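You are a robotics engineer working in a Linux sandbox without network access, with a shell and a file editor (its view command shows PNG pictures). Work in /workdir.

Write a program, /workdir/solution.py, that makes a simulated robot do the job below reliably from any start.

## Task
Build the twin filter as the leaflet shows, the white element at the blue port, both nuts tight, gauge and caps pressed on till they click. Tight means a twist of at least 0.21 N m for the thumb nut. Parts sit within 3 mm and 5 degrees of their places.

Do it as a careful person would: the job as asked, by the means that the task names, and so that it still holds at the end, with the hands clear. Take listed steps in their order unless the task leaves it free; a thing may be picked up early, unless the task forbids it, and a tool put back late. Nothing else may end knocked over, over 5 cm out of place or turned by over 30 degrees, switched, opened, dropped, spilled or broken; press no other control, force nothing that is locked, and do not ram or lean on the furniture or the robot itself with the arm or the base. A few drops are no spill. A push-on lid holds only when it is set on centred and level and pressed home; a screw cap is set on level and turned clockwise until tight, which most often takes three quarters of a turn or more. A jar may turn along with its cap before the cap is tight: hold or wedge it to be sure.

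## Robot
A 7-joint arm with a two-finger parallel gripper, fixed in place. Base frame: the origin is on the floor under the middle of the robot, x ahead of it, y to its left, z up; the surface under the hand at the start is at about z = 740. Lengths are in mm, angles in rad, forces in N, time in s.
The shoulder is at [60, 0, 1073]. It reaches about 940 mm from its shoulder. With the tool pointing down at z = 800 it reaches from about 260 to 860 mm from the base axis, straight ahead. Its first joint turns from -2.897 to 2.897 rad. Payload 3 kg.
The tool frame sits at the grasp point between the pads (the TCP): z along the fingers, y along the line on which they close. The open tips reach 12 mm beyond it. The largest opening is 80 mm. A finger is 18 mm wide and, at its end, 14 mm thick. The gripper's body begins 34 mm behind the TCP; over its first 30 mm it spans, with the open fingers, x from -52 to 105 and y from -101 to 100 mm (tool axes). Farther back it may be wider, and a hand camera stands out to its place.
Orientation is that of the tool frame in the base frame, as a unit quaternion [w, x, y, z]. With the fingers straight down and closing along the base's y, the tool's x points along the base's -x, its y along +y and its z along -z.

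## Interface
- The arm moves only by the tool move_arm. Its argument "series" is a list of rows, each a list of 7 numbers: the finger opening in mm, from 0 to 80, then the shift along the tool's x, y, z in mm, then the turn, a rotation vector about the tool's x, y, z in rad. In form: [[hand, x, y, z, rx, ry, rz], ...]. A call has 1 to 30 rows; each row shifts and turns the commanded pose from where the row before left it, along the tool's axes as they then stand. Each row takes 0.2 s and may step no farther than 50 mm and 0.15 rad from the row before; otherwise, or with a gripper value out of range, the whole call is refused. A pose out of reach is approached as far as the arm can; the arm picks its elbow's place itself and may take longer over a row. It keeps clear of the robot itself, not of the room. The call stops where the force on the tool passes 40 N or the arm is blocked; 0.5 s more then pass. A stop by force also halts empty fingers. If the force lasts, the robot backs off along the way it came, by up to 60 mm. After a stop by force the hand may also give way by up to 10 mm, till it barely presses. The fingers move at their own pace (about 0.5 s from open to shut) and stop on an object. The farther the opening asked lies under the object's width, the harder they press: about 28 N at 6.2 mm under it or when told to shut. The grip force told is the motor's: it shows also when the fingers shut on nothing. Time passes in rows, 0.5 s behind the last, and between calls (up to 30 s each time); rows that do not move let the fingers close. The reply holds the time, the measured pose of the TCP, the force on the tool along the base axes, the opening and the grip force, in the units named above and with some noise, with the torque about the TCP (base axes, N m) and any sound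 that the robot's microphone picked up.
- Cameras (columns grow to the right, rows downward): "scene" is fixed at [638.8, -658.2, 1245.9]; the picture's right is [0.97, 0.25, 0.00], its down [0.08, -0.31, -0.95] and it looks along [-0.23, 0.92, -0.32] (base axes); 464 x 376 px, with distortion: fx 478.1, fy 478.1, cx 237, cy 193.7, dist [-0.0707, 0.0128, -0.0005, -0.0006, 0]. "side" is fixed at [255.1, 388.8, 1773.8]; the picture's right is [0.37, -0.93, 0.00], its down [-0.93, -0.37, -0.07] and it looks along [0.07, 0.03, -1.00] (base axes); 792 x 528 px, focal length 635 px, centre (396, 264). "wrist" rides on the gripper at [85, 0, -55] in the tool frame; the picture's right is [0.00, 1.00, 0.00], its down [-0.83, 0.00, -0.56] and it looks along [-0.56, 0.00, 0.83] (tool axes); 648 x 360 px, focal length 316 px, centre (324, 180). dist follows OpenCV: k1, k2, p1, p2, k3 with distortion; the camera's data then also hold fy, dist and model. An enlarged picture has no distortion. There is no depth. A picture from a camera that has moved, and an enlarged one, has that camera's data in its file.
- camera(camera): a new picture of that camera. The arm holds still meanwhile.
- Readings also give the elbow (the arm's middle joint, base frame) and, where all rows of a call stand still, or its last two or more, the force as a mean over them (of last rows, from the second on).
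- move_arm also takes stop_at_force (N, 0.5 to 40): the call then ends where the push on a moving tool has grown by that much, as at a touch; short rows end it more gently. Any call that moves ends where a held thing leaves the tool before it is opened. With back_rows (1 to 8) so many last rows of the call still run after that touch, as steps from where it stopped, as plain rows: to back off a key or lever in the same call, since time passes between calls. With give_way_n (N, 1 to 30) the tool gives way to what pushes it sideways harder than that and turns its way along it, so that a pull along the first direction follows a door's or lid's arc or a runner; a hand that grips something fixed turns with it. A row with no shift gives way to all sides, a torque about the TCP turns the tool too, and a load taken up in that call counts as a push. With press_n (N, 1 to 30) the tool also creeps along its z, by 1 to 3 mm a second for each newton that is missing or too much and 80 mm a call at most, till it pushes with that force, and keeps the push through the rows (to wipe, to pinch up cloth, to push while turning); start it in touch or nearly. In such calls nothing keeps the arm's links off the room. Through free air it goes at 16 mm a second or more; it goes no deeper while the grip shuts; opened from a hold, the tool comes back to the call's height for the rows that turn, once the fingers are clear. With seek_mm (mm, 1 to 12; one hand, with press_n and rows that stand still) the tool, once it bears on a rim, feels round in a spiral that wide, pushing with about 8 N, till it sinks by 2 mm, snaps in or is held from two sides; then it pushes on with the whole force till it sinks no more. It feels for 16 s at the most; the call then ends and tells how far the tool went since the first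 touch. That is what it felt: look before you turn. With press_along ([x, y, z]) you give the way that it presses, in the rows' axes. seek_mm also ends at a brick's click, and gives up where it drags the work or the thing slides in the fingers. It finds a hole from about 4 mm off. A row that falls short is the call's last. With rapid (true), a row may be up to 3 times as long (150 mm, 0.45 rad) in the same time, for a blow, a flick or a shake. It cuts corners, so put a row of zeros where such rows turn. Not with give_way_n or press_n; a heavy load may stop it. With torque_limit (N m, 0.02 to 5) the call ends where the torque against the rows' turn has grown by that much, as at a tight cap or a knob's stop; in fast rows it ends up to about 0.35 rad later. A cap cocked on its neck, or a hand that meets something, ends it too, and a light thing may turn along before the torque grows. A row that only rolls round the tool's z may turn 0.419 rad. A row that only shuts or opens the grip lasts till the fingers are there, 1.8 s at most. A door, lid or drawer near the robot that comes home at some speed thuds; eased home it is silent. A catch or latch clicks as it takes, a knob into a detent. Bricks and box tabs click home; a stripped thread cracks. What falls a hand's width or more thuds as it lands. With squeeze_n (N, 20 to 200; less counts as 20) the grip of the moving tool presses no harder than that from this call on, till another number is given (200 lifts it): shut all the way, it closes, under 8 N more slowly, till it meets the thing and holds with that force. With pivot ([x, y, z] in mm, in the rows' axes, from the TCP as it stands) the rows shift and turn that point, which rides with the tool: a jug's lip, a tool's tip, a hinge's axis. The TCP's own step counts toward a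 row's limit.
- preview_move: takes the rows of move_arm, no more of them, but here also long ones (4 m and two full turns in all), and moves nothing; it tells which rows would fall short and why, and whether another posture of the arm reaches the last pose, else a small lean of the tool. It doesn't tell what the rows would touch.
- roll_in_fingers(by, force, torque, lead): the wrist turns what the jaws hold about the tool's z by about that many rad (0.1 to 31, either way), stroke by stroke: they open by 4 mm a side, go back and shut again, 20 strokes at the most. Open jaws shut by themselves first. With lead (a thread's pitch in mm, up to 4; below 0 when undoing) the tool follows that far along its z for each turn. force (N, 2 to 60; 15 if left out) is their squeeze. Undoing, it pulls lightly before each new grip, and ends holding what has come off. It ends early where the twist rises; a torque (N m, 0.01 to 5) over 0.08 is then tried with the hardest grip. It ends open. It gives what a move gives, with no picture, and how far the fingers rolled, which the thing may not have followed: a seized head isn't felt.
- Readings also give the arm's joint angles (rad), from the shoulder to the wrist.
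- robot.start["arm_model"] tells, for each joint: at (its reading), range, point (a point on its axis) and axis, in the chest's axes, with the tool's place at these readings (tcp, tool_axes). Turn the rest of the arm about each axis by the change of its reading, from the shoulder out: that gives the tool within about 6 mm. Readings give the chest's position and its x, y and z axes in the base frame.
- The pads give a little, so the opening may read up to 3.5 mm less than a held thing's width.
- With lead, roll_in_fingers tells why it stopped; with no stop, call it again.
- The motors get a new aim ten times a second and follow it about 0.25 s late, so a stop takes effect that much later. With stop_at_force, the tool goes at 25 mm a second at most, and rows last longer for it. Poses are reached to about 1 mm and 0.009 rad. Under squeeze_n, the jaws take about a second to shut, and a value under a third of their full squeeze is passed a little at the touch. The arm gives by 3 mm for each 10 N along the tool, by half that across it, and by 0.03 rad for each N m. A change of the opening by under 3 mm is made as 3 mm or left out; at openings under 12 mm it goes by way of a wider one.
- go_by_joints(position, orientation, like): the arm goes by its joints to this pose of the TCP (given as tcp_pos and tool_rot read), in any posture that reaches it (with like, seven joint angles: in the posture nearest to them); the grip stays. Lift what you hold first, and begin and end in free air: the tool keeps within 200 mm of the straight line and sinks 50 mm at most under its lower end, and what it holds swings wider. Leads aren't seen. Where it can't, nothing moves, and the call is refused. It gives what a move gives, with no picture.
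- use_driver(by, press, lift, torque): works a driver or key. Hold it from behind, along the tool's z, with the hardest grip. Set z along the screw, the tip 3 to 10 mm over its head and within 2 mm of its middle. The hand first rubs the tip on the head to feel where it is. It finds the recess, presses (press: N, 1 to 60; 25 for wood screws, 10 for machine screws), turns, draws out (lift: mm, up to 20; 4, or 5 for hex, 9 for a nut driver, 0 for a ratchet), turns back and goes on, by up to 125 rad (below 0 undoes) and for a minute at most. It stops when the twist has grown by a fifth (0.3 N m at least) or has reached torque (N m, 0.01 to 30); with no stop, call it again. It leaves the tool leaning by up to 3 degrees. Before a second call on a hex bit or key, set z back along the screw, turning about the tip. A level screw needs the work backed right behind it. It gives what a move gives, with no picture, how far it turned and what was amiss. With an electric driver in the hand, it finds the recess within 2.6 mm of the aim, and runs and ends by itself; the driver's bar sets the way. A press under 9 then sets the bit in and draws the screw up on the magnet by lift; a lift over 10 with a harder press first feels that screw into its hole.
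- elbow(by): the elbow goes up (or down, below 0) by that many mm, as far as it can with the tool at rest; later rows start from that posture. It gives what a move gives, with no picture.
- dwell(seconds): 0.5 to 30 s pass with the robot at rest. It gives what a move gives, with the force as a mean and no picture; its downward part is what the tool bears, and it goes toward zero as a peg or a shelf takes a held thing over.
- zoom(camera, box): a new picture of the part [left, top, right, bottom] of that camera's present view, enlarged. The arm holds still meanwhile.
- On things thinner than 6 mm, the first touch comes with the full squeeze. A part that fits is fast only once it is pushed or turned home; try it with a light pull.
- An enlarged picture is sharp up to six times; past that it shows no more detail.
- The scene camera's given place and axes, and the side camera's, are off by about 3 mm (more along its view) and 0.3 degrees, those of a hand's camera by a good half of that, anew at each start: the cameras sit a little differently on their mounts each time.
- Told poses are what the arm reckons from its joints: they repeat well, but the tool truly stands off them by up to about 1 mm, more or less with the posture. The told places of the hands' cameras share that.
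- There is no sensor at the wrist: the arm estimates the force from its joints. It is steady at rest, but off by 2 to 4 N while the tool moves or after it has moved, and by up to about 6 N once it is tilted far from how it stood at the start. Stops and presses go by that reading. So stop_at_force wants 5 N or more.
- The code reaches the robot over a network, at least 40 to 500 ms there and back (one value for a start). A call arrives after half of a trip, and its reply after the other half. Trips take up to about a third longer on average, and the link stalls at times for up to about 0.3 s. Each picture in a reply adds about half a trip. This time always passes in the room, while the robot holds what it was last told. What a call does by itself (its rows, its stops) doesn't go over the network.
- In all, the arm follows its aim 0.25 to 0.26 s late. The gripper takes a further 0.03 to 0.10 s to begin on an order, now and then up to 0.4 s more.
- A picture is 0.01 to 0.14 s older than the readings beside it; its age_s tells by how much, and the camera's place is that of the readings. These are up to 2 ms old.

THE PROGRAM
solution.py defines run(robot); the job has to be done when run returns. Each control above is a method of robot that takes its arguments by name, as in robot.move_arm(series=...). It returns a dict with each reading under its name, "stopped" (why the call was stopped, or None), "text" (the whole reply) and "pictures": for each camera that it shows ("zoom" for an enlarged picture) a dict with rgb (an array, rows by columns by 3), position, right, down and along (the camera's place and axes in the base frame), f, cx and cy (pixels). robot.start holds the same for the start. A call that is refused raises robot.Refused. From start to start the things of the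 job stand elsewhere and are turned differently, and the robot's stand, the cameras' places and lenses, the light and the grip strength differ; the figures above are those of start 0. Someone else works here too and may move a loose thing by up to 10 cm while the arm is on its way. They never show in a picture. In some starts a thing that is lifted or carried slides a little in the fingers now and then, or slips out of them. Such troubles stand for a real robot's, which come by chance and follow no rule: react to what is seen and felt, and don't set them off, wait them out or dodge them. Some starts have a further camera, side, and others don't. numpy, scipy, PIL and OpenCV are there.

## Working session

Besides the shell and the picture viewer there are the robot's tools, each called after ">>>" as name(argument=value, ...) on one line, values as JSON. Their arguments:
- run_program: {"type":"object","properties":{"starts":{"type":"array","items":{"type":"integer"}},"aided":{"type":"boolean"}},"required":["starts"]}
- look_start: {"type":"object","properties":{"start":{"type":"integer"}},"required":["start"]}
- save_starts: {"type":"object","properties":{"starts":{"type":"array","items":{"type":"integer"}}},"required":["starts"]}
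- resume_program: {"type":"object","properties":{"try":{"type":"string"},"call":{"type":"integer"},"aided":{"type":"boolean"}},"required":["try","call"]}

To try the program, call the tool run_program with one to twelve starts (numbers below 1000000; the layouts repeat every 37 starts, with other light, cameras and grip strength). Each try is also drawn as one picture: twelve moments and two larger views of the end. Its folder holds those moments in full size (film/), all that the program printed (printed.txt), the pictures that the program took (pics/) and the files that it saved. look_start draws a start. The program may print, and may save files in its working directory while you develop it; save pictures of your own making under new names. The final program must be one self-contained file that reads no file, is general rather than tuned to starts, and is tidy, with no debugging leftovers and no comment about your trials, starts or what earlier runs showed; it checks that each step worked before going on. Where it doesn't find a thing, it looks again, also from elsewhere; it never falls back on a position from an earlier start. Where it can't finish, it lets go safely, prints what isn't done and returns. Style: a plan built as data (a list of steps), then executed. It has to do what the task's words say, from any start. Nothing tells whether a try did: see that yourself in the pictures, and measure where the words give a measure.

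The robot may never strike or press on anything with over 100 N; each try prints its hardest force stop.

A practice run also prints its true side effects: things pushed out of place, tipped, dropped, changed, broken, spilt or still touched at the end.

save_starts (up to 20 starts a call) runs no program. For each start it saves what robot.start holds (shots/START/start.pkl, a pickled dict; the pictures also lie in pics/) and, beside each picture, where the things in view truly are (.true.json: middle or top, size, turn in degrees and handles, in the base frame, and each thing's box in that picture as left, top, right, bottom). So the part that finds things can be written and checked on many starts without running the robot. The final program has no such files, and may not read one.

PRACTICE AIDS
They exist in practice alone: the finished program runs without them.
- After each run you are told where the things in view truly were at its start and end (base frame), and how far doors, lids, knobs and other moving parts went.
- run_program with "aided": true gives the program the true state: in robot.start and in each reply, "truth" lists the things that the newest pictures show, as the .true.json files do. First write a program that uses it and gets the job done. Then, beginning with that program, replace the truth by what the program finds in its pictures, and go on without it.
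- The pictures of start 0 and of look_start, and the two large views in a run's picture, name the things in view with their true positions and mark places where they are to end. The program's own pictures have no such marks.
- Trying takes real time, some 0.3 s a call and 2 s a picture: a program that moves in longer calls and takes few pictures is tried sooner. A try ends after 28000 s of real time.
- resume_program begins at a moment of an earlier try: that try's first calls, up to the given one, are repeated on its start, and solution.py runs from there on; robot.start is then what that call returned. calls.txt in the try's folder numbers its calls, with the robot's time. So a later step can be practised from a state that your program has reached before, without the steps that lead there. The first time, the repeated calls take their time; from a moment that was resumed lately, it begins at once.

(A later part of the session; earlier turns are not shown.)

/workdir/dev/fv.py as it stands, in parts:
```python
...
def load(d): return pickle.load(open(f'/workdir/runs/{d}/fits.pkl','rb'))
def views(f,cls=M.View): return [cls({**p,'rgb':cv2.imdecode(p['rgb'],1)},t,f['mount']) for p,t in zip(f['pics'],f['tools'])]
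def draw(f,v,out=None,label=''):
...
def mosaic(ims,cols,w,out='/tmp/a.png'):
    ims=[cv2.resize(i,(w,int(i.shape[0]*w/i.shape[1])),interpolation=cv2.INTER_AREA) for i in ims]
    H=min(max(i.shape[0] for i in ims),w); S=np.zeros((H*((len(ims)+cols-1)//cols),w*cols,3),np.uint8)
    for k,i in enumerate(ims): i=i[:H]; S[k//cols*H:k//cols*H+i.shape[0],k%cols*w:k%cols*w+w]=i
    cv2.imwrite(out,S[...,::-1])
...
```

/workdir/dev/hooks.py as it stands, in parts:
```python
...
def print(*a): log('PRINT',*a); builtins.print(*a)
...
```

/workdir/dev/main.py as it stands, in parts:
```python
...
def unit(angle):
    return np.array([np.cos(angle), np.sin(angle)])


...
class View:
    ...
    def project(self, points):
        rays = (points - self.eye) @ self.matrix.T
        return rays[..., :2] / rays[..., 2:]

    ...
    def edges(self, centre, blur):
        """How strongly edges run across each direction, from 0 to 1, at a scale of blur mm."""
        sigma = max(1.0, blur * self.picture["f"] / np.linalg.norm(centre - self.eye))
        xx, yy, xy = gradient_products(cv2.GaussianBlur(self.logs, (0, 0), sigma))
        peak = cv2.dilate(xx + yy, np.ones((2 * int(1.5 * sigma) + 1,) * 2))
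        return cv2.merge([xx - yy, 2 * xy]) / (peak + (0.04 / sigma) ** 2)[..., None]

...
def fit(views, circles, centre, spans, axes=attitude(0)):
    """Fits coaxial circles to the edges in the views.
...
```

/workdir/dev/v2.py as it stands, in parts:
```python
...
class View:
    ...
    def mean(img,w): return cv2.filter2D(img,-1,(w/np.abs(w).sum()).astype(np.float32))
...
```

>>> run_program(starts=[5,14,1,7], aided=true)

```text
start 5: the program ran to its end; ended at 262 s after 170 calls; force stops 0; side effects: none; picture: runs/016_start5/film.png
truly, at the start (base frame, mm): filter manifold middle [524.0, 137.0, 802.0], turned -91.0 degrees; seal ring middle [664.0, 131.0, 755.0], turned -107.0 degrees; support core middle [406.0, 221.0, 767.0], turned 2.0 degrees; white filter element middle [595.0, -117.0, 767.0], turned 120.0 degrees; polished tube middle [713.0, 330.0, 775.0], turned 18.0 degrees; tube lid middle [496.0, 477.0, 748.0], turned -12.0 degrees; seal ring middle [640.0, 56.0, 755.0], turned -107.0 degrees; support core middle [467.0, -79.0, 767.0], turned 36.0 degrees; black filter element middle [481.0, 341.0, 767.0], turned -32.0 degrees; polished tube middle [698.0, -325.0, 775.0], turned 119.0 degrees; tube lid middle [409.0, -203.0, 748.0], turned 41.0 degrees; thumb nut middle [630.0, 308.0, 749.0], turned -116.0 degrees; blue port cap middle [648.0, 227.0, 751.0], turned -1.0 degrees; thumb nut middle [755.0, -124.0, 749.0], turned 49.0 degrees; red port cap middle [636.0, -30.0, 751.0], turned 132.0 degrees; pressure gauge middle [512.0, -253.0, 756.0], turned 105.0 degrees
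truly, at the end (base frame, mm): filter manifold middle [524.0, 137.0, 802.0], turned -91.0 degrees; seal ring middle [538.0, 191.0, 768.0], turned -120.0 degrees; support core middle [537.0, 192.0, 805.0], turned -6.0 degrees; white filter element middle [595.0, -117.0, 767.0], turned 120.0 degrees; polished tube middle [713.0, 330.0, 775.0], turned 18.0 degrees; tube lid middle [496.0, 477.0, 748.0], turned -12.0 degrees; seal ring middle [535.0, 81.0, 768.0], turned 166.0 degrees; support core middle [509.0, -75.0, 749.0], turned 105.0 degrees; black filter element middle [481.0, 341.0, 767.0], turned -32.0 degrees; polished tube middle [698.0, -325.0, 775.0], turned 119.0 degrees; tube lid middle [409.0, -203.0, 748.0], turned 41.0 degrees; thumb nut middle [630.0, 308.0, 749.0], turned -116.0 degrees; blue port cap middle [648.0, 227.0, 751.0], turned -1.0 degrees; thumb nut middle [755.0, -124.0, 749.0], turned 49.0 degrees; red port cap middle [636.0, -30.0, 751.0], turned 132.0 degrees; pressure gauge middle [512.0, -253.0, 756.0], turned 105.0 degrees
support core: the arm didn't get through (stopped in row 1: the held thing left the tool; the commanded pose is now the measured one)
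support core: no support core was found
support core: no support core was found
support core: no support core was found

start 14: the program ran to its end; ended at 1064 s after 465 calls; force stops 0; side effects: none; picture: runs/016_start14/film.png
truly, at the start (base frame, mm): filter manifold middle [425.0, 414.0, 802.0], turned 137.0 degrees; seal ring middle [496.0, 525.0, 755.0], turned -26.0 degrees; support core middle [265.0, 446.0, 767.0], turned 26.0 degrees; white filter element middle [577.0, 213.0, 767.0], turned -100.0 degrees; polished tube middle [120.0, 696.0, 775.0], turned -95.0 degrees; tube lid middle [435.0, 625.0, 748.0], turned -169.0 degrees; seal ring middle [566.0, 491.0, 755.0], turned -26.0 degrees; support core middle [700.0, 299.0, 767.0], turned -126.0 degrees; black filter element middle [250.0, 507.0, 767.0], turned -37.0 degrees; polished tube middle [817.0, 242.0, 775.0], turned -41.0 degrees; tube lid middle [662.0, 118.0, 748.0], turned -118.0 degrees; thumb nut middle [345.0, 681.0, 749.0], turned -91.0 degrees; blue port cap middle [564.0, 621.0, 751.0], turned 119.0 degrees; thumb nut middle [651.0, 534.0, 749.0], turned 70.0 degrees; red port cap middle [652.0, 379.0, 751.0], turned 173.0 degrees; pressure gauge middle [860.0, 386.0, 756.0], turned 52.0 degrees
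truly, at the end (base frame, mm): filter manifold middle [425.0, 414.0, 802.0], turned 137.0 degrees; seal ring middle [376.0, 442.0, 768.0], turned -17.0 degrees; support core middle [457.0, 368.0, 805.0], turned -9.0 degrees; white filter element middle [458.0, 368.0, 805.0], turned -80.0 degrees; polished tube middle [457.0, 368.0, 805.0], turned -142.0 degrees; tube lid middle [457.0, 368.0, 841.0], turned 175.0 degrees; seal ring middle [456.0, 367.0, 768.0], turned -13.0 degrees; support core middle [377.0, 444.0, 805.0], turned -110.0 degrees; black filter element middle [377.0, 445.0, 805.0], turned -57.0 degrees; polished tube middle [376.0, 444.0, 805.0], turned -4.0 degrees; tube lid middle [376.0, 443.0, 841.0], turned -77.0 degrees; thumb nut middle [456.0, 368.0, 857.0], turned -162.0 degrees; blue port cap middle [253.0, 590.0, 751.0], turned 138.0 degrees; thumb nut middle [376.0, 443.0, 857.0], turned 14.0 degrees; red port cap middle [652.0, 379.0, 751.0], turned 173.0 degrees; pressure gauge middle [445.0, 436.0, 788.0], turned -15.0 degrees
tube: the tube has moved
lid: the arm didn't get through (stopped in row 1: the held thing left the tool; the commanded pose is now the measured one)
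blue cap: the arm didn't get through (stopped in row 19: the held thing left the tool; the commanded pose is now the measured one)
blue cap: the blue cap has moved
blue cap: the blue cap has moved

start 1: the program ran to its end; ended at 766 s after 378 calls; force stops 0; side effects: none; picture: runs/016_start1/film.png
truly, at the start (base frame, mm): filter manifold middle [284.0, 460.0, 802.0], turned 174.0 degrees; seal ring middle [404.0, 646.0, 755.0], turned -64.0 degrees; support core middle [231.0, 659.0, 767.0], turned 110.0 degrees; white filter element middle [453.0, 367.0, 767.0], turned 122.0 degrees; polished tube middle [37.0, 780.0, 775.0], turned -127.0 degrees; tube lid middle [94.0, 595.0, 748.0], turned -169.0 degrees; seal ring middle [438.0, 576.0, 755.0], turned -64.0 degrees; support core middle [623.0, 234.0, 767.0], turned 161.0 degrees; black filter element middle [123.0, 716.0, 767.0], turned -100.0 degrees; polished tube middle [504.0, 288.0, 775.0], turned -65.0 degrees; tube lid middle [375.0, 249.0, 748.0], turned 118.0 degrees; thumb nut middle [196.0, 747.0, 749.0], turned 116.0 degrees; blue port cap middle [358.0, 713.0, 751.0], turned 47.0 degrees; thumb nut middle [553.0, 376.0, 749.0], turned 113.0 degrees; red port cap middle [545.0, 521.0, 751.0], turned 98.0 degrees; pressure gauge middle [632.0, 357.0, 756.0], turned 162.0 degrees
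truly, at the end (base frame, mm): filter manifold middle [284.0, 459.0, 802.0], turned 174.0 degrees; seal ring middle [337.0, 442.0, 768.0], turned -71.0 degrees; support core middle [338.0, 441.0, 805.0], turned 87.0 degrees; white filter element middle [338.0, 440.0, 805.0], turned 138.0 degrees; polished tube middle [229.0, 453.0, 805.0], turned -152.0 degrees; tube lid middle [338.0, 441.0, 841.0], turned 162.0 degrees; seal ring middle [228.0, 453.0, 768.0], turned -109.0 degrees; support core middle [229.0, 453.0, 805.0], turned -169.0 degrees; black filter element middle [229.0, 453.0, 805.0], turned -132.0 degrees; polished tube middle [338.0, 441.0, 805.0], turned -41.0 degrees; tube lid middle [228.0, 453.0, 841.0], turned 149.0 degrees; thumb nut middle [228.0, 453.0, 857.0], turned 48.0 degrees; blue port cap middle [400.0, 435.0, 782.0], turned 71.0 degrees; thumb nut middle [338.0, 442.0, 857.0], turned 63.0 degrees; red port cap middle [165.0, 460.0, 782.0], turned -75.0 degrees; pressure gauge middle [287.0, 489.0, 788.0], turned -98.0 degrees

start 7: the program ran to its end; ended at 904 s after 380 calls; force stops 0; side effects: none; picture: runs/016_start7/film.png
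truly, at the start (base frame, mm): filter manifold middle [358.0, 379.0, 802.0], turned -43.0 degrees; seal ring middle [477.0, 552.0, 755.0], turned -77.0 degrees; support core middle [132.0, 445.0, 767.0], turned 141.0 degrees; white filter element middle [451.0, 144.0, 767.0], turned 53.0 degrees; polished tube middle [167.0, 654.0, 775.0], turned -141.0 degrees; tube lid middle [182.0, 373.0, 748.0], turned -19.0 degrees; seal ring middle [495.0, 476.0, 755.0], turned -77.0 degrees; support core middle [549.0, 299.0, 767.0], turned 147.0 degrees; black filter element middle [192.0, 492.0, 767.0], turned 71.0 degrees; polished tube middle [514.0, 61.0, 775.0], turned 70.0 degrees; tube lid middle [761.0, 281.0, 748.0], turned 66.0 degrees; thumb nut middle [371.0, 647.0, 749.0], turned -88.0 degrees; blue port cap middle [354.0, 570.0, 751.0], turned 125.0 degrees; thumb nut middle [621.0, 49.0, 749.0], turned 32.0 degrees; red port cap middle [640.0, 259.0, 751.0], turned 172.0 degrees; pressure gauge middle [742.0, 136.0, 756.0], turned 51.0 degrees
truly, at the end (base frame, mm): filter manifold middle [358.0, 379.0, 802.0], turned -43.0 degrees; seal ring middle [406.0, 350.0, 768.0], turned -87.0 degrees; support core middle [406.0, 350.0, 805.0], turned 105.0 degrees; white filter element middle [326.0, 425.0, 805.0], turned 89.0 degrees; polished tube middle [407.0, 350.0, 805.0], turned -177.0 degrees; tube lid middle [407.0, 349.0, 841.0], turned -48.0 degrees; seal ring middle [326.0, 425.0, 768.0], turned -36.0 degrees; support core middle [326.0, 425.0, 805.0], turned 174.0 degrees; black filter element middle [406.0, 351.0, 805.0], turned 42.0 degrees; polished tube middle [327.0, 425.0, 805.0], turned 113.0 degrees; tube lid middle [326.0, 425.0,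 841.0], turned 101.0 degrees; thumb nut middle [407.0, 350.0, 857.0], turned -174.0 degrees; blue port cap middle [280.0, 468.0, 782.0], turned 85.0 degrees; thumb nut middle [326.0, 425.0, 857.0], turned 10.0 degrees; red port cap middle [453.0, 307.0, 782.0], turned 100.0 degrees; pressure gauge middle [338.0, 357.0, 788.0], turned 154.0 degrees
```

```bash
cd /workdir; for s in 5 14 1 7; do echo == $s; grep -E "  held|left the|grasped|go_b|SHORT" runs/016_start$s/log.txt | grep -v PRINT | awk '/grasped/{g=$0; sub(/.*truth/,"",g); t=$1; next} /held \[/{h=$0; sub(/.*top z/,"",h); print t, g, "||", h; next} {print}' | cut -c1-220; done
```

```text
== 5
78.9  d [-0.79  0.44] z [754.0, 758.0] tilt 0 ||  904.6 truth d [0.37 0.53] z [885.0, 921.0] tilt 34
106.7  d [0.5 1. ] z [753.0, 757.0] tilt 0 ||  906.6 truth d [ 0.54 -0.61] z [887.0, 923.0] tilt 34
 136.3    #91 move  [467.4 -79.9 824.4] F [-0.8, -0.2, 0.0] gap 0.0 stopped in row 1: the held thing left the tool; th 
180.1  d [-0.52  1.34] z [740.0, 795.0] tilt 1 ||  935.2 truth d [-0.8  1.4] z [880.0, 935.0] tilt 1
== 14
86.6  d [-0.52 -0.24] z [753.0, 757.0] tilt 0 ||  905.9 truth d [-0.24 -2.02] z [886.0, 923.0] tilt 34
118.5  d [ 0.27 -0.03] z [753.0, 758.0] tilt 0 ||  907.4 truth d [-0.41 -1.47] z [888.0, 924.0] tilt 35
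150.1  d [-0.61 -0.4 ] z [740.0, 795.0] tilt 0 ||  934.3 truth d [-0.01 -0.19] z [879.0, 934.0] tilt 0
180.7  d [-0.72  0.42] z [740.0, 795.0] tilt 0 ||  934.9 truth d [-0.63  0.04] z [880.0, 935.0] tilt 0
211.8  d [ 0.8 -0.1] z [740.0, 795.0] tilt 0 ||  935.9 truth d [0.49 0.44] z [880.0, 935.0] tilt 0
242.5  d [-0.64 -0.08] z [740.0, 795.0] tilt 0 ||  935.1 truth d [0.16 0.16] z [880.0, 936.0] tilt 0
 312.1    #188 go_b {'q0': [1.061, -0.262, 0.738, 2.314, 0.204, 1.031, -1.73], 'q': [1.778, -0.194, 0.054, 2.318, 0.014, 1.011, -1.581]} [ -65.1  462.9 1060.2] F [-0.7, 0.2, 1.3] gap 0.0  
321.5  d [-0.39 -0.  ] z [740.0, 810.0] tilt 0 ||  950.5 truth d [ 0.01 -0.01] z [880.0, 951.0] tilt 0
354.8  d [-0.45 -0.15] z [740.0, 810.0] tilt 0 ||  950.4 truth d [0.42 0.73] z [881.0, 951.0] tilt 0
388.4  d [-0.51 -0.66] z [740.0, 756.0] tilt 0 ||  897.3 truth d [-0.97 -0.  ] z [881.0, 897.0] tilt 0
 422.0    #264 move  [661.7 118.4 800.3] F [0.5, -0.9, -0.5] gap 0.0 stopped in row 1: the held thing left the tool; th 
470.4  d [-0.37 -0.69] z [740.0, 756.0] tilt 0 ||  895.3 truth d [ 0.28 -0.36] z [879.0, 896.0] tilt 0
501.1  d [-0.24 -0.09] z [740.0, 757.0] tilt 0 ||  897.6 truth d [-0.89  0.66] z [880.0, 898.0] tilt 0
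686.2  d [-0.47  0.11] z [740.0, 757.0] tilt 0 ||  806.9 truth d [-0.54 -0.21] z [790.0, 807.0] tilt 0
710.6  d [-0.94 -0.1 ] z [740.0, 757.0] tilt 0 ||  898.1 truth d [-0.5  -0.56] z [881.0, 898.0] tilt 0
901.1  d [ 0.11 -0.02] z [740.0, 773.0] tilt 0 ||  825.8 truth d [-0.72 -0.3 ] z [793.0, 826.0] tilt 0
923.8  d [-0.77 -0.13] z [740.0, 773.0] tilt 0 ||  912.8 truth d [0.02 0.66] z [880.0, 913.0] tilt 0
 973.5    #421 move  [269.1 606.1 812.6] F [-0.1, 0.0, 1.6] gap 0.0 stopped in row 19: the held thing left the tool; t {'heard': 'thud'}
1015.7    #440 go_b {'q0': [0.126, 0.588, 1.944, 2.279, -0.59, 1.173, -1.119], 'q': [1.88, -0.19, 0.054, 2.314, 0.021, 1.014, -1.587]} [-112.7  447.6 1060.2] F [-0.8, 0.4, -0.2] gap 0.0  
== 1
  63.0    #39 go_b {'q0': [0.094, -0.342, 0.969, 2.302, 0.316, 1.059, 1.251], 'q': [0.887, -0.194, 0.227, 2.314, 0.049, 1.016, 1.459]} [ 268.8  432.  1060.1] F [-0.4, -0.3, 0.2] gap 0.0  
71.5  d [ 0.19 -0.93] z [753.0, 757.0] tilt 0 ||  903.1 truth d [-1.57 -0.15] z [877.0, 926.0] tilt 34
96.4  d [-0.28  0.12] z [753.0, 757.0] tilt 0 ||  906.6 truth d [-1.94  0.24] z [887.0, 923.0] tilt 34
121.7  d [ 0.2  -0.69] z [740.0, 795.0] tilt 1 ||  934.3 truth d [0.01 0.25] z [879.0, 934.0] tilt 0
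145.8  d [-0.75  0.76] z [740.0, 795.0] tilt 0 ||  935.0 truth d [-1.38 -0.3 ] z [880.0, 935.0] tilt 0
170.3  d [0.   0.27] z [740.0, 795.0] tilt 0 ||  935.9 truth d [-0.88  0.06] z [881.0, 936.0] tilt 0
193.8  d [0.55 0.25] z [740.0, 795.0] tilt 0 ||  935.4 truth d [ 0.19 -0.51] z [880.0, 935.0] tilt 0
217.9  d [-0.49  0.78] z [740.0, 810.0] tilt 0 ||  950.0 truth d [-0.6  0.3] z [880.0, 950.0] tilt 0
242.5  d [-0.44  0.43] z [740.0, 810.0] tilt 0 ||  950.6 truth d [-0.43  0.1 ] z [881.0, 951.0] tilt 0
267.9  d [-0.42  0.03] z [740.0, 756.0] tilt 0 ||  896.3 truth d [-0.34  0.12] z [880.0, 896.0] tilt 0
289.8  d [-1.19  0.65] z [740.0, 756.0] tilt 0 ||  897.1 truth d [-1.04 -0.11] z [881.0, 897.0] tilt 0
313.4  d [-0.4  -0.23] z [740.0, 757.0] tilt 0 ||  897.6 truth d [-0.32 -0.7 ] z [880.0, 898.0] tilt 0
503.0  d [-1.58  1.27] z [740.0, 757.0] tilt 0 ||  897.9 truth d [-1.38  1.88] z [881.0, 898.0] tilt 0
687.7  d [-0.11  1.53] z [740.0, 773.0] tilt 0 ||  913.8 truth d [-1.55 -0.12] z [881.0, 914.0] tilt 0
717.6  d [-0.56  0.58] z [740.0, 762.0] tilt 1 ||  902.7 truth d [-0.53 -0.33] z [881.0, 903.0] tilt 1
742.9  d [0.57 0.84] z [740.0, 762.0] tilt 0 ||  902.3 truth d [-0.28 -0.53] z [880.0, 902.0] tilt 0
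== 7
79.7  d [ 0.81 -0.69] z [753.0, 758.0] tilt 0 ||  903.3 truth d [ 0.46 -0.17] z [884.0, 920.0] tilt 35
112.3  d [-0.02 -0.26] z [753.0, 758.0] tilt 0 ||  904.8 truth d [-0.96 -0.27] z [885.0, 922.0] tilt 34
143.8  d [ 0.87 -0.34] z [740.0, 795.0] tilt 0 ||  936.4 truth d [0.35 0.5 ] z [881.0, 937.0] tilt 0
173.7  d [-0.1  -0.62] z [740.0, 795.0] tilt 0 ||  934.8 truth d [ 0.15 -0.33] z [880.0, 935.0] tilt 0
203.9  d [ 0.42 -0.05] z [740.0, 795.0] tilt 0 ||  935.0 truth d [ 1.16 -0.18] z [880.0, 935.0] tilt 0
239.3  d [0.61 0.43] z [740.0, 795.0] tilt 0 ||  934.6 truth d [0.36 0.57] z [879.0, 934.0] tilt 0
269.9  d [ 0.69 -0.26] z [740.0, 810.0] tilt 0 ||  949.5 truth d [ 0.65 -0.41] z [879.0, 950.0] tilt 0
301.9  d [-0.06  0.53] z [740.0, 810.0] tilt 0 ||  951.1 truth d [0.5  0.41] z [881.0, 951.0] tilt 0
334.4  d [-0.06 -0.18] z [740.0, 756.0] tilt 0 ||  895.0 truth d [-0.09 -0.56] z [879.0, 895.0] tilt 0
364.5  d [0.45 0.14] z [740.0, 756.0] tilt 0 ||  896.0 truth d [0.01 0.08] z [880.0, 896.0] tilt 0
401.9  d [ 1.18 -0.19] z [740.0, 757.0] tilt 0 ||  895.8 truth d [1.08 0.29] z [879.0, 896.0] tilt 0
605.4  d [1.29 0.4 ] z [740.0, 757.0] tilt 0 ||  897.3 truth d [ 0.6  -0.54] z [880.0, 897.0] tilt 0
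803.6  d [0.21 0.48] z [740.0, 773.0] tilt 0 ||  912.8 truth d [-1.71  0.69] z [880.0, 913.0] tilt 0
841.4  d [0.2  0.17] z [740.0, 762.0] tilt 0 ||  903.3 truth d [ 0.27 -0.48] z [881.0, 903.0] tilt 0
875.8  d [-0.41  0.53] z [740.0, 762.0] tilt 0 ||  902.6 truth d [-0.43 -0.34] z [881.0, 903.0] tilt 0
```

```bash
cd /workdir; grep -v "fit _see" runs/016_start5/log.txt | awk '$1+0>124 && $1+0<200' | cut -c1-250 | head -30; echo; grep -v "fit _see" runs/016_start14/log.txt | awk '$1+0>408' | cut -c1-190 | head -130
```

```text
 125.1    fit check_home (27, 2) d [ 0.  -0.5  1.7] tilt 0.000 share 0.77
 125.1   HOME seal ring truth d [-0.21  0.19] z [766.0, 770.0] tilt 0
 125.1 STEP #82 support core stud at the blue port [0.166, 0.089, 0.051, 2.416, -0.003, 0.641, -1.115]
 125.1   att twist/lean [414.85   1.11   0.  ] room 36.9 cpu 0.8
 125.1   att twist/lean [410.7    1.12   0.  ] room 28.5 cpu 1.2
 129.4    fit find (8.6, 0) d [0.2 0.6 0. ] tilt 0.000 share 0.52
 131.3    fit find (8.6, 0) d [-0.4  0.2  0. ] tilt 0.000 share 0.64
 133.3    #87 move {'stop_at_force': 12} [467.1 -80.  793.9] F [0.4, -1.2, 1.7] gap 32.3  
 134.6    #88 move  [467.  -79.9 794.1] F [0.3, -1.1, 2.3] gap 18.1  
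 134.6   grasped [-0.18  0.   -0.9 ] seen [-0.18  0.   -0.9 ] truth d [0.89 0.76] z [740.0, 795.0] tilt 1
 136.3    #91 move  [467.4 -79.9 824.4] F [-0.8, -0.2, 0.0] gap 0.0 stopped in row 1: the held thing left the tool; th 
 136.3 PRINT support core: the arm didn't get through (stopped in row 1: the held thing left the tool; the commanded pose is now the measured one)
 137.5    #92 move  [467.4 -80.  824.3] F [-0.7, -0.2, -0.1] gap 9.9  
 157.6 survey cpu 14.2 12 [('red cap', 636, -29), ('blue ca', 646, 226), ('thumb n', 630, 307), ('thumb n', 754, -123), ('white e', 595, -117), ('lid', 408, -204), ('tube', 697, -326), ('lid', 495, 475), ('tube', 711, 330), ('gauge', 511, -254), ('su
 157.6 STEP #108 support core stud at the blue port [0.784, 0.115, 0.634, 1.89, -0.672, 1.358, -1.148]
 157.6   att twist/lean [410.16   1.54   0.  ] room 40.0 cpu 0.9
 174.9    fit find (8.6, 0) d [0.4 0.4 0. ] tilt 0.000 share 0.66
 176.9    fit find (8.6, 0) d [ 0.  -0.8  0. ] tilt 0.000 share 0.68
 178.9    #113 move {'stop_at_force': 12} [406.3 221.2 794.5] F [0.3, -0.3, 1.8] gap 32.0  
 180.1    #114 move  [406.2 221.2 795. ] F [0.0, -0.2, 3.7] gap 18.1  
 180.1   grasped [ 0.63  0.   -0.  ] seen [ 0.63  0.   -0.  ] truth d [-0.52  1.34] z [740.0, 795.0] tilt 1
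 181.5   att twist/lean [513.38   1.52  -0.  ] room 26.5 cpu 0.7
 184.4   held [ 0.63  0.   -0.  ] -0.00 top z 935.2 truth d [-0.8  1.4] z [880.0, 935.0] tilt 1
 184.4    fit find (22.5, 0) d [0.4 0.  0. ] tilt 0.000 share 0.66
 191.1    #123 move {'stop_at_force': 9} [536.9 191.9 832.1] F [-0.3, 0.2, 3.6] gap 18.1 stopped in row 13: the force on the tool changed b 
 192.4    #124 move  [536.9 191.9 832.1] F [-0.3, 0.0, 2.2] gap 29.1  
 195.8    fit check_home (8.6, 0) d [ 0.4 -0.6  2.8] tilt 0.000 share 0.31
 195.8   NOT HOME support core truth d [0.21 1.2 ] z [777.0, 832.0] tilt 0
 195.8 STEP #129 support core stud at the red port [0.375, 0.15, 0.105, 2.327, -0.03, 0.661, -1.395]
 195.8 PRINT support core: no support core was found

 411.3    fit find (27, 0) d [ 0.4 -1.   0. ] tilt 0.000 share 0.58
 413.6    fit find (27, 0) d [-0.2  0.   0. ] tilt 0.000 share 0.64
 415.9    #259 move {'stop_at_force': 12} [661.9 118.7 759.6] F [0.3, -0.3, 0.7] gap 67.8  
 417.8    #260 move  [661.9 118.6 759.5] F [0.4, -0.3, 0.9] gap 55.5  
 417.8   grasped [0.4 0.  3.5] seen [0.4 0.  3.5] truth d [ 0.09 -0.2 ] z [740.0, 756.0] tilt 0
 420.0   att twist/lean [545.41   1.44  -0.  ] room 4.6 cpu 1.0
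 422.0    #264 move  [661.7 118.4 800.3] F [0.5, -0.9, -0.5] gap 0.0 stopped in row 1: the held thing left the tool; th 
 422.0 PRINT lid: the arm didn't get through (stopped in row 1: the held thing left the tool; the commanded pose is now the measured one)
 423.4    #265 move  [662.  118.5 800.5] F [0.3, -0.9, -0.8] gap 9.9  
 445.3 survey cpu 12.3 6 [('lid', 658, 118), ('thumb n', 345, 682), ('red cap', 652, 379), ('thumb n', 651, 535), ('blue ca', 564, 620), ('gauge', 861, 386)]
 445.3 STEP #281 lid stud at the red port [1.667, 0.105, 0.48, 1.894, -0.656, 1.349, -1.152]
 445.3   att twist/lean [609.76   1.56   0.  ] room 34.0 cpu 0.1
 463.6    fit find (27, 0) d [0.2 0.  0. ] tilt 0.000 share 0.55
 466.7    fit find (27, 0) d [-0.2  0.2  0. ] tilt 0.000 share 0.64
 468.9    #286 move {'stop_at_force': 12} [658.5 117.5 760.1] F [0.0, 0.2, 1.0] gap 68.1  
 470.4    #287 move  [658.4 117.6 760. ] F [0.7, 0.4, 0.7] gap 54.3  
 470.4   grasped [-0.09  0.    4.  ] seen [-0.09  0.    4.  ] truth d [-0.37 -0.69] z [740.0, 756.0] tilt 0
 472.4   att twist/lean [545.36   1.58  -0.  ] room 4.8 cpu 0.9
 477.7   held [-0.09  0.    4.  ] -0.00 top z 895.3 truth d [ 0.28 -0.36] z [879.0, 896.0] tilt 0
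 477.7    fit find (27.3, 0) d [-0.2  0.2  0. ] tilt 0.000 share 0.47
 477.7    fit find (3, 0) d [ 0.2 -0.2  0. ] tilt 0.000 share 0.40
 484.1    #297 move {'stop_at_force': 9} [376.7 443.9 852.9] F [0.1, -1.2, 2.6] gap 54.3 stopped in row 6: the force on the tool changed by 
 485.5    #298 move  [376.7 443.9 852.9] F [-0.6, -0.9, 2.5] gap 65.4  
 489.6    fit check_home (27, 0) d [0.  0.4 0.2] tilt 0.000 share 0.47
 489.6   HOME lid truth d [0.12 0.18] z [833.0, 849.0] tilt 0
 489.6 STEP #303 thumb nut stud at the blue port [1.037, 0.216, -0.019, 2.229, 0.005, 0.695, -1.52]
 489.6   att twist/lean [738.9    1.49   0.  ] room 12.0 cpu 0.4
 489.6   att twist/lean [796.9    2.35   0.  ] room -18.5 cpu 0.3
 489.6   att twist/lean [797.51   2.69   0.35] room 2.4 cpu 0.3
 489.6   att twist/lean [797.72   2.48   0.55] room 0.4 cpu 0.3
 489.6   att twist/lean [798.02   2.55   0.75] room 1.1 cpu 0.3
 494.6    fit find (15, 0) d [ 0.6 -0.2  0. ] tilt 0.000 share 0.46
 497.1    fit find (15, 0) d [0.2 0.  0. ] tilt 0.000 share 0.64
 499.7    #308 move {'stop_at_force': 12} [345.5 681.1 754.4] F [0.0, -0.8, 2.0] gap 42.3  
 501.1    #309 move  [345.4 681.  754.2] F [0.3, -0.8, 1.5] gap 27.6  
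 501.1   grasped [-0.18  0.   -2.8 ] seen [-0.18  0.   -2.8 ] truth d [-0.24 -0.09] z [740.0, 757.0] tilt 0
 503.4   att twist/lean [541.34   1.5    0.  ] room 10.2 cpu 0.8
 508.0   held [-0.18  0.   -2.8 ] 0.00 top z 897.6 truth d [-0.89  0.66] z [880.0, 898.0] tilt 0
 508.0    fit find (27, 0) d [0.  0.8 0. ] tilt 0.000 share 0.42
 508.0    fit find (3, 0) d [ 0.  -0.6  0. ] tilt 0.000 share 0.37
 513.4    #319 move {'stop_at_force': 9} [457.2 367.6 870.4] F [-2.4, 0.7, 1.0] gap 27.6 stopped in row 3: the force on the tool changed by 
 576.8    #320 roll {'by': 31, 'torque': 0.35, 'lead': 1.25} [457.4 368.1 866.5] F [-0.5, -1.0, 1.9] gap 42.6  {'fingers rolled': 19.548, 'strokes': 7}
 638.0    #321 roll {'by': 31, 'torque': 0.35, 'lead': 1.25} [456.4 368.8 863.6] F [-0.7, 0.2, 0.5] gap 42.6  {'fingers rolled': 15.708, 'strokes': 6}
 662.5    #322 roll {'by': 31, 'torque': 0.35, 'lead': 1.25} [457.  367.4 862.7] F [-0.6, -1.6, 0.7] gap 43.5 the twist at the wrist rose to the torque asked fo {'fingers rolled': 2.566, 'st
 663.8    #323 move  [457.  367.4 862.7] F [-0.6, -1.6, 0.8] gap 39.3  
 668.0    fit check_home (15, 0) d [ 0.   0.  -1.4] tilt 0.000 share 0.47
 668.0   HOME thumb nut truth d [ 0.18 -0.35] z [849.0, 866.0] tilt 0
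 668.0 STEP #328 thumb nut stud at the red port [1.157, 0.237, -0.504, 2.241, 0.18, 0.702, 1.382]
 668.0   att twist/lean [796.9    2.35   0.  ] room -18.5 cpu 0.4
 668.0   att twist/lean [797.51   2.69   0.35] room 2.4 cpu 0.4
 668.0   att twist/lean [797.72   2.48   0.55] room 0.4 cpu 0.4
 668.0   att twist/lean [798.02   2.55   0.75] room 1.1 cpu 0.4
 679.6    fit find (15, 0) d [0.6 0.2 0. ] tilt 0.000 share 0.48
 682.3    fit find (15, 0) d [ 0.4 -0.2  0. ] tilt 0.000 share 0.60
 684.8    #334 move {'stop_at_force': 12} [652.2 535.2 755.2] F [-0.6, -0.6, 2.5] gap 42.3  
 686.2    #335 move  [652.2 535.1 755. ] F [-0.9, -0.9, 2.4] gap 29.1  
 686.2   grasped [-0.02  0.   -2.14] seen [-0.02  0.   -2.14] truth d [-0.47  0.11] z [740.0, 757.0] tilt 0
 688.5   att twist/lean [640.68   2.7    0.35] room 1.9 cpu 0.3
 693.5   held [-0.02  0.   -2.14] 0.35 top z 806.9 truth d [-0.54 -0.21] z [790.0, 807.0] tilt 0
 697.9    #343 move {'stop_at_force': 6} [639.8 272.5 754.8] F [-0.9, 0.1, 2.3] gap 29.1 stopped in row 5: the force on the tool changed by 
 699.3    #344 move  [639.9 272.4 754.8] F [-0.7, -0.2, 2.1] gap 39.0  
 701.1   att twist/lean [640.    2.7   0. ] room 12.0 cpu 0.7
 704.1    fit find (15, 0) d [-0.2  0.4  0. ] tilt 0.000 share 0.49
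 706.7    fit find (15, 0) d [0.6 0.  0. ] tilt 0.000 share 0.68
 709.2    #350 move {'stop_at_force': 12} [638.6 273.2 754.7] F [0.0, -1.3, 1.5] gap 42.0  
 710.6    #351 move  [638.6 273.1 754.7] F [-0.3, -0.8, 1.5] gap 29.1  
 710.6   grasped [ 0.35  0.   -2.3 ] seen [ 0.35  0.   -2.3 ] truth d [-0.94 -0.1 ] z [740.0, 757.0] tilt 0
 712.9   att twist/lean [545.13   2.68   0.  ] room 10.7 cpu 1.1
 718.0   held [ 0.35  0.   -2.3 ] 0.00 top z 898.1 truth d [-0.5  -0.56] z [881.0, 898.0] tilt 0
 718.0    fit find (27, 0) d [0.  0.4 0. ] tilt 0.000 share 0.53
 718.0    fit find (3, 0) d [-0.2 -0.8  0. ] tilt 0.000 share 0.37
 723.7    #361 move {'stop_at_force': 9} [376.9 443.4 870.9] F [-1.7, 0.4, 2.1] gap 28.8 stopped in row 3: the force on the tool changed by 
 792.4    #362 roll {'by': 31, 'torque': 0.35, 'lead': 1.25} [376.7 443.7 866.9] F [-0.8, 0.5, 1.9] gap 45.6  {'fingers rolled': 20.769, 'strokes': 7}
 854.0    #363 roll {'by': 31, 'torque': 0.35, 'lead': 1.25} [376.7 442.7 863.8] F [-0.5, 0.0, 1.1] gap 42.6  {'fingers rolled': 15.708, 'strokes': 6}
 878.9    #364 roll {'by': 31, 'torque': 0.35, 'lead': 1.25} [377.3 442.7 862.7] F [-2.5, 0.0, 1.2] gap 42.6 the twist at the wrist rose to the torque asked fo {'fingers rolled': 2.182, 'str
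 880.1    #365 move  [377.3 442.7 862.7] F [-2.4, 0.0, 1.2] gap 38.4  
 884.0    fit check_home (15, 0) d [ 0.2 -0.8 -2.4] tilt 0.000 share 0.46
 884.0   HOME thumb nut truth d [-0.78 -0.72] z [849.0, 866.0] tilt 0
 884.0 STEP #370 gauge gauge port [1.194, 0.293, -0.326, 2.136, 0.14, 0.733, 0.925]
 884.0   att twist/lean [889.08  -1.49   0.  ] room -89.0 cpu 0.1
 884.0   att twist/lean [888.74   3.11   0.35] room -28.9 cpu 0.1
 884.0   att twist/lean [888.56   3.11   0.55] room -6.2 cpu 0.1
 884.0   att twist/lean [888.4    3.11   0.75] room 5.7 cpu 0.1
 895.0    fit find (19, 0) d [-0.8  0.4  0. ] tilt 0.000 share 0.57
 897.2    fit find (19, 0) d [0.2 0.4 0. ] tilt 0.000 share 0.52
 899.5    #376 move {'stop_at_force': 12} [859.5 386.9 774.5] F [-0.3, -0.9, 2.0] gap 49.5  
 901.1    #377 move  [859.4 386.8 773.9] F [-0.5, -1.0, 1.3] gap 36.9  
 901.1   grasped [-0.22  0.    1.02] seen [-0.22  0.    1.02] truth d [ 0.11 -0.02] z [740.0, 773.0] tilt 0
 903.3   att twist/lean [699.56   2.55   0.75] room 12.5 cpu 0.1
 906.8   held [-0.22  0.    1.02] 0.75 top z 825.8 truth d [-0.72 -0.3 ] z [793.0, 826.0] tilt 0
 911.4    #385 move {'stop_at_force': 6} [704.2 272.2 773.8] F [-1.0, 0.3, 2.8] gap 36.9 stopped in row 5: the force on the tool changed by 
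 912.6    #386 move  [704.2 272.1 773.7] F [-0.6, 0.2, 2.5] gap 46.8  
 914.5   att twist/lean [700.     2.55   0.  ] room 63.0 cpu 0.3
 917.6    fit find (19, 0) d [0. 0. 0.] tilt 0.000 share 0.63
 920.0    fit find (19, 0) d [1.  0.2 0. ] tilt 0.000 share 0.50
 922.4    #392 move {'stop_at_force': 12} [704.5 272.2 773.8] F [-0.4, 0.3, 0.3] gap 49.8  
 923.8    #393 move  [704.4 272.2 773.7] F [-0.4, 0.5, 0.3] gap 36.6  
 923.8   grasped [0.38 0.   0.7 ] seen [0.38 0.   0.7 ] truth d [-0.77 -0.13] z [740.0, 773.0] tilt 0
 925.9   att twist/lean [582.41   1.54   0.  ] room 1.7 cpu 0.8
 930.7   held [0.38 0.   0.7 ] 0.00 top z 912.8 truth d [0.02 0.66] z [880.0, 913.0] tilt 0
 930.7    fit find (4.8, 1.5) d [-0.4  0.   0. ] tilt 0.000 share 0.65
 935.9    #402 move {'stop_at_force': 9} [445.3 436.4 816.8] F [-1.0, 0.1, -0.3] gap 36.6 stopped in row 3: the force on the tool changed by 
 944.1    #403 move {'press_n': 12, 'seek_mm': 3} [445.6 435.  806.2] F [1.0, -0.1, -0.4] gap 36.6 stopped in row 4: it sank and bears again, or is h 
 946.6    #404 move {'press_n': 25} [445.5 435.7 804.9] F [-6.9, -7.4, 24.7] gap 36.6  {'heard': 'snap'}
 948.2    #405 move  [445.9 436.1 804.1] F [0.2, -0.8, 0.3] gap 46.8  
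 954.3    fit check_home (19, 0) d [-0.2 -0.2 -1.2] tilt 0.000 share 0.55
 954.3   HOME gauge truth d [-0.4  -0.46] z [771.0, 804.0] tilt 0
 954.3 STEP #411 blue cap blue port [0.344, 0.37, 0.586, 2.08, -0.29, 0.766, -1.281]
 954.3   att twist/lean [799.11   2.2    0.  ] room -7.0 cpu 0.3
 954.3   att twist/lean [799.11   2.39   0.35] room 19.0 cpu 0.3
 958.6    fit find (10.3, 0) d [0.2 1.4 0. ] tilt 0.000 share 0.78
 962.2    fit find (10.3, 0) d [1.4 0.  0. ] tilt 0.000 share 0.81
 964.6    #416 move {'stop_at_force': 12} [564.2 621.1 762.4] F [-0.9, -1.3, 2.1] gap 32.7  
 966.2    #417 move  [564.3 621.1 762.2] F [-1.0, -1.3, 2.2] gap 20.1  
 966.2   grasped [-0.22  0.    0.13] seen [-0.22  0.    0.13] truth d [-0.14 -0.08] z [740.0, 762.0] tilt 0
 968.3   att twist/lean [640.12   2.39   0.35] room 24.8 cpu 0.3
 973.5    #421 move  [269.1 606.1 812.6] F [-0.1, 0.0, 1.6] gap 0.0 stopped in row 19: the held thing left the tool; t {'heard': 'thud'}
 973.5 PRINT blue cap: the arm didn't get through (stopped in row 19: the held thing left the tool; the commanded pose is now the measured one)
 975.0    #422 move  [269.1 606.  812.6] F [-0.1, 0.0, 1.6] gap 9.9  
1000.6 survey cpu 7.0 2 [('red cap', 652, 379), ('blue ca', 252, 592)]
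1000.6 STEP #438 blue cap blue port [0.976, 0.291, 1.272, 1.859, -0.848, 1.492, -1.04]
1000.6   att twist/lean [622.22   1.55   0.  ] room 40.0 cpu 0.7
1015.7    #440 go_b {'q0': [0.126, 0.588, 1.944, 2.279, -0.59, 1.173, -1.119], 'q': [1.88, -0.19, 0.054, 2.314, 0.021, 1.014, -1.587]} [-112.7  447.6 1060.2] F [-0.8, 0.4, -0.2] gap 0.0  
1019.8    fit find (10.3, 0) d [ 3.8 -0.8  0. ] tilt 0.000 share 0.31
1022.4    fit find (10.3, 0) d [ 3.6 -4.   0. ] tilt 0.000 share 0.36
1022.4 PRINT blue cap: the blue cap has moved
1024.5    #445 move  [255.8 590.  787.7] F [-0.8, 0.8, 1.1] gap 42.9  
1048.4 survey cpu 7.7 2 [('red cap', 653, 380), ('blue ca', 252, 591)]
1048.4 STEP #461 blue cap blue port [1.785, 0.101, 0.365, 1.89, -0.646, 1.347, -1.168]
1048.4   att twist/lean [621.8    1.55   0.  ] room 40.0 cpu 0.9
```

```bash
cd /workdir/dev; python fv.py 016_start1 | tr '|' '\n' | awk '$1>120' | tr '\n' '|'; echo; python fv.py 016_start14 | tr '|' '\n' | tail -32 | tr '\n' '|'; ls ../runs/016_start14/pics | tail -3; ls ../start0 ../start0/pics; cat truth.py | head -30
```

```text
 121 find 3 t295 | 122 check_ 27 t304 | 123 find 15 t308 | 124 find 15 t310 | 125 _see 15 t313 | 126 _see 15 t313 | 127 _see 15 t318 | 128 _see 15 t318 | 129 find 27 t318 | 130 find 3 t318 | 131 check_ 15 t495 | 132 find 15 t498 | 133 find 15 t500 | 134 _see 15 t503 | 135 _see 15 t503 | 136 _see 15 t508 | 137 _see 15 t508 | 138 find 27 t508 | 139 find 3 t508 | 140 check_ 15 t679 | 141 find 19 t683 | 142 find 19 t685 | 143 _see 19 t688 | 144 _see 19 t688 | 145 _see 19 t694 | 146 _see 19 t694 | 147 find 4.8 t694 | 148 check_ 19 t706 | 149 find 10.3 t713 | 150 find 10.3 t715 | 151 _see 10.3 t718 | 152 _see 10.3 t718 | 153 _see 10.3 t723 | 154 _see 10.3 t723 | 155 find 6.8 t723 | 156 check_ 10.3 t735 |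 157 find 10.3 t738 | 158 find 10.3 t740 | 159 _see 10.3 t743 | 160 _see 10.3 t743 | 161 _see 10.3 t752 | 162 _see 10.3 t752 | 163 find 6.8 t752 | 164 check_ 10.3 t764|
 147 find 15 t707 | 148 _see 15 t711 | 149 _see 15 t711 | 150 _see 15 t718 | 151 _see 15 t718 | 152 find 27 t718 | 153 find 3 t718 | 154 check_ 15 t884 | 155 find 19 t895 | 156 find 19 t897 | 157 _see 19 t901 | 158 _see 19 t901 | 159 _see 19 t907 | 160 _see 19 t907 | 161 find 19 t918 | 162 find 19 t920 | 163 _see 19 t924 | 164 _see 19 t924 | 165 _see 19 t931 | 166 _see 19 t931 | 167 find 4.8 t931 | 168 check_ 19 t954 | 169 find 10.3 t959 | 170 find 10.3 t962 | 171 _see 10.3 t966 | 172 _see 10.3 t966 | 173 survey 0 t0 | 174 find 10.3 t1020 | 175 find 10.3 t1022 | 176 survey 0 t0 | 177 find 10.3 t1061 | 178 find 10.3 t1063|511_zoom.png
513_zoom.json
513_zoom.png
../start0:
pics

../start0/pics:
000_scene.json
000_scene.png
000_side.json
000_side.png
000_wrist.json
000_wrist.png
import pickle,json,glob,numpy as np
def truth(i):
    th={}
    for f in glob.glob(f'/workdir/shots/{i}/pics/*.true.json'):
        for t in json.load(open(f))['things']:
            th[(t['name'],tuple(t['centre']))]=t
    return list(th.values())
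def start(i): return pickle.load(open(f'/workdir/shots/{i}/start.pkl','rb'))
```

```bash
cd /workdir/dev; python - <<'E'
from fv import *
F=load('016_start1'); G=load('016_start14')
ims=[]
for i in (123,124,127,131,141,142,145,147,148,149,150,153,155,156):
    ims.append(draw(F[i],views(F[i])[0],label=str(i)))
for i in (174,175): ims.append(draw(G[i],views(G[i])[0],label=str(i)))
mosaic(ims,4,440)
E
```

```text
(no output)
```

View /tmp/a.png

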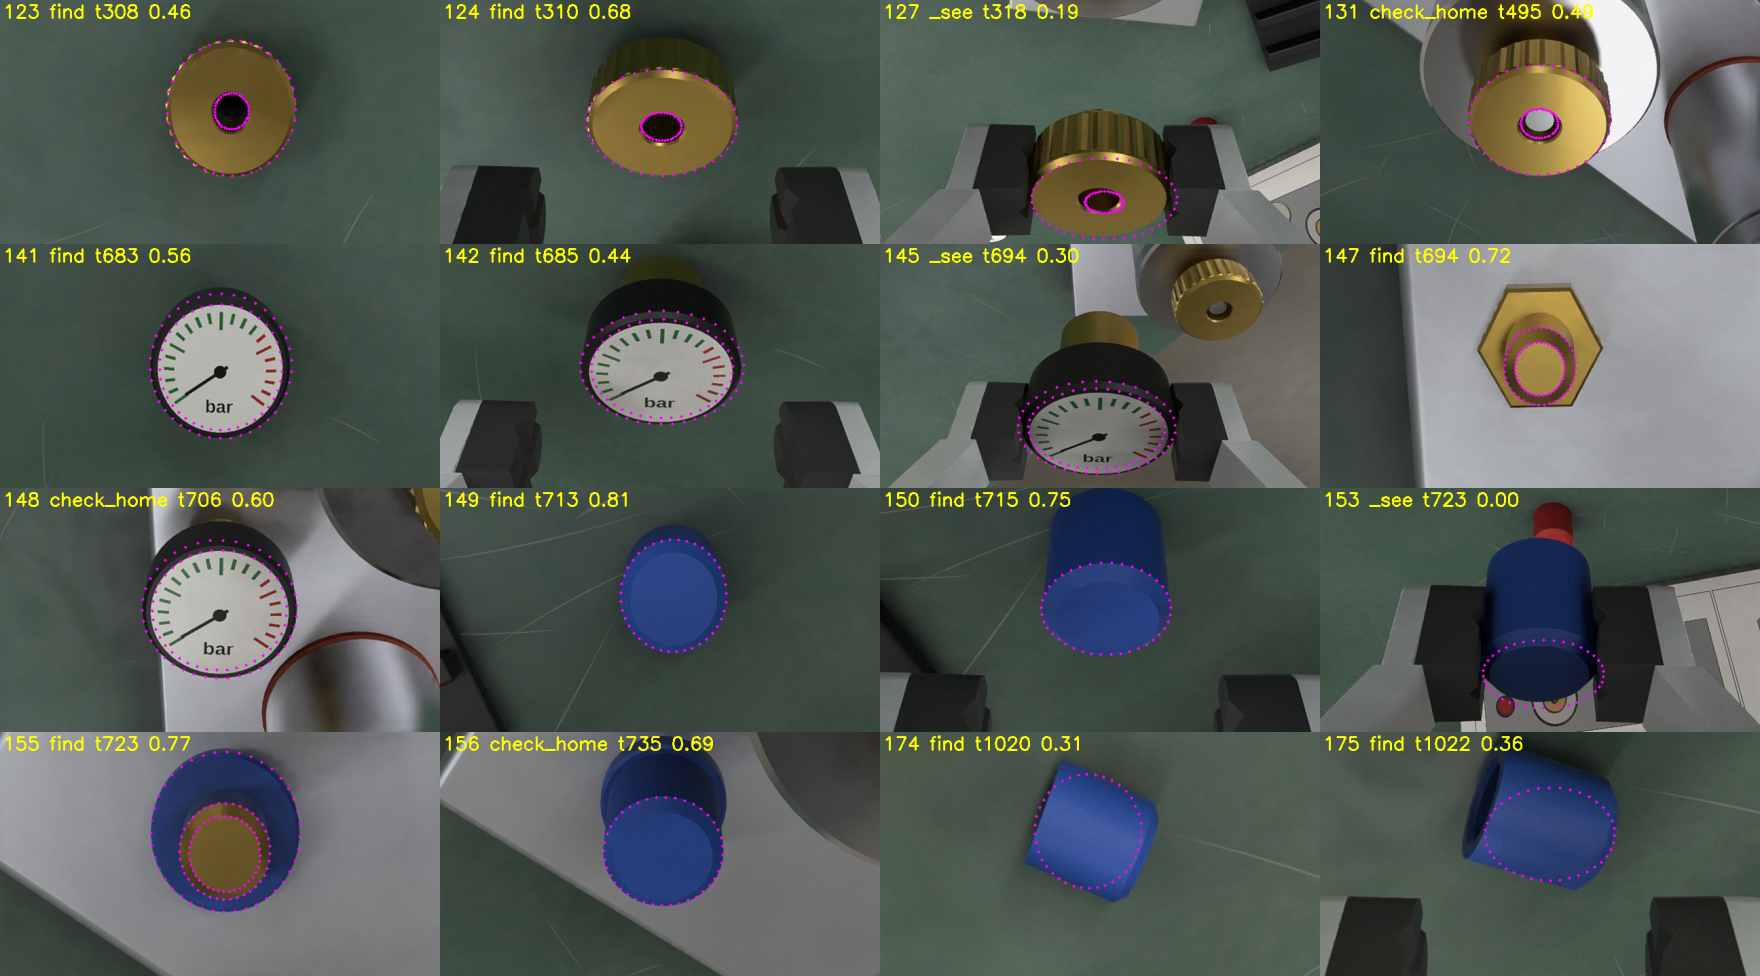

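```bash
cd /workdir/dev; cat > prof.py <<'E'
from fv import *
import glob,os
from scipy.ndimage import maximum_filter
runs=['015_start5','015_start14','015_start0','016_start1','016_start7','016_start14']
pairs={}
for d in runs:
    F=load(d)
    for a,b,c in zip(F,F[1:],F[2:]):
        if a['who']==b['who']=='find' and c['who']=='_see' and a['circles']==b['circles']:
            key=(round(a['circles'][0][0]),round(a['centre'][2]))
            if key==(28,810): key=(27,810)
            if key==(28,756): key=(27,756)
            pairs.setdefault(key,[]).append((a,b))
ang=np.linspace(0,2*np.pi,64,endpoint=False); U=M.unit(ang).T; T=np.c_[M.unit(ang+np.pi/2).T,np.zeros(64)]
def score(v,field,P):   # P (...,64,3)
    px=v.project(P); way=v.project(P+0.1*T)-px; dbl=2*np.arctan2(way[...,1],way[...,0])+np.pi
    s=cv2.remap(field,px.reshape(-1,64,2).astype(np.float32),None,cv2.INTER_LINEAR).reshape(px.shape)
    return (s[...,0]*np.cos(dbl)+s[...,1]*np.sin(dbl)).mean(-1)
for key,L in pairs.items():
    if key==(27,757): continue
    R=np.arange(3,key[0]+2.6,0.2); H=key[1]-740
    D=np.r_[np.arange(-1,4,0.4),np.arange(4,min(H+2,36),0.5)]
    tot=0
    for a,b in L[:6]:
        vs=views(a)+views(b); c,_,sh=M.fit(vs,a['circles'],a['out'][0],(2,2,0,0)); fs=[v.edges(c,0.2) for v in vs]
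        best=None
        for dx in (-.6,-.3,0,.3,.6):
          for dy in (-.6,-.3,0,.3,.6):
            P=np.zeros((len(R),14,64,3)); P[...,:2]=c[:2]+[dx,dy]+R[:,None,None,None]*U; P[...,2]=c[2]-D[None,:14,None]
            s=sum(score(v,f,P) for v,f in zip(vs,fs))/2
            q=np.sort(s.ravel())[-12:].mean()
            if best is None or q>best[0]: best=(q,dx,dy)
        P=np.zeros((len(R),len(D),64,3)); P[...,:2]=c[:2]+best[1:]+R[:,None,None,None]*U; P[...,2]=c[2]-D[None,:,None]
        tot=tot+sum(score(v,f,P) for v,f in zip(vs,fs))/2/len(L[:6])
    pk=np.argwhere((tot==maximum_filter(tot,5))&(tot>0.22)); pk=sorted(pk,key=lambda p:-tot[tuple(p)])[:9]
    print(key,len(L),[(round(R[i],1),round(D[j],1),round(float(tot[i,j]),2)) for i,j in pk])
E
python prof.py | sed 's/np.float64//g'
```

```text
(9, 795) 12 [((4.6), (1.4), 0.53), ((10.0), (1.4), 0.44), ((5.8), (0.2), 0.43), ((8.8), (0.2), 0.43), ((10.0), (4.5), 0.3), ((5.0), (4.5), 0.24)]
(21, 795) 12 [((10.6), (1.0), 0.62), ((21.0), (0.6), 0.54), ((11.8), (-0.2), 0.45)]
(27, 810) 12 [((25.0), (1.4), 0.53), ((28.0), (0.6), 0.51), ((25.8), (0.2), 0.48), ((27.6), (3.4), 0.32), ((27.2), (5.5), 0.22)]
(27, 756) 11 [((4.6), (1.0), 0.62), ((27.0), (0.2), 0.6), ((28.0), (1.8), 0.46)]
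(15, 757) 7 [((4.2), (0.2), 0.62), ((14.0), (-0.2), 0.55), ((15.0), (1.0), 0.45), ((14.8), (11.0), 0.28), ((15.4), (10.0), 0.27)]
(19, 773) 4 [((17.0), (0.2), 0.69), ((19.0), (1.8), 0.62), ((18.0), (0.6), 0.53), ((19.0), (12.5), 0.37), ((19.4), (7.5), 0.34), ((18.6), (5.5), 0.32), ((17.4), (5.5), 0.25), ((18.4), (19.0), 0.24), ((18.2), (15.0), 0.24)]
(10, 762) 5 [((10.4), (0.6), 0.38)]
```

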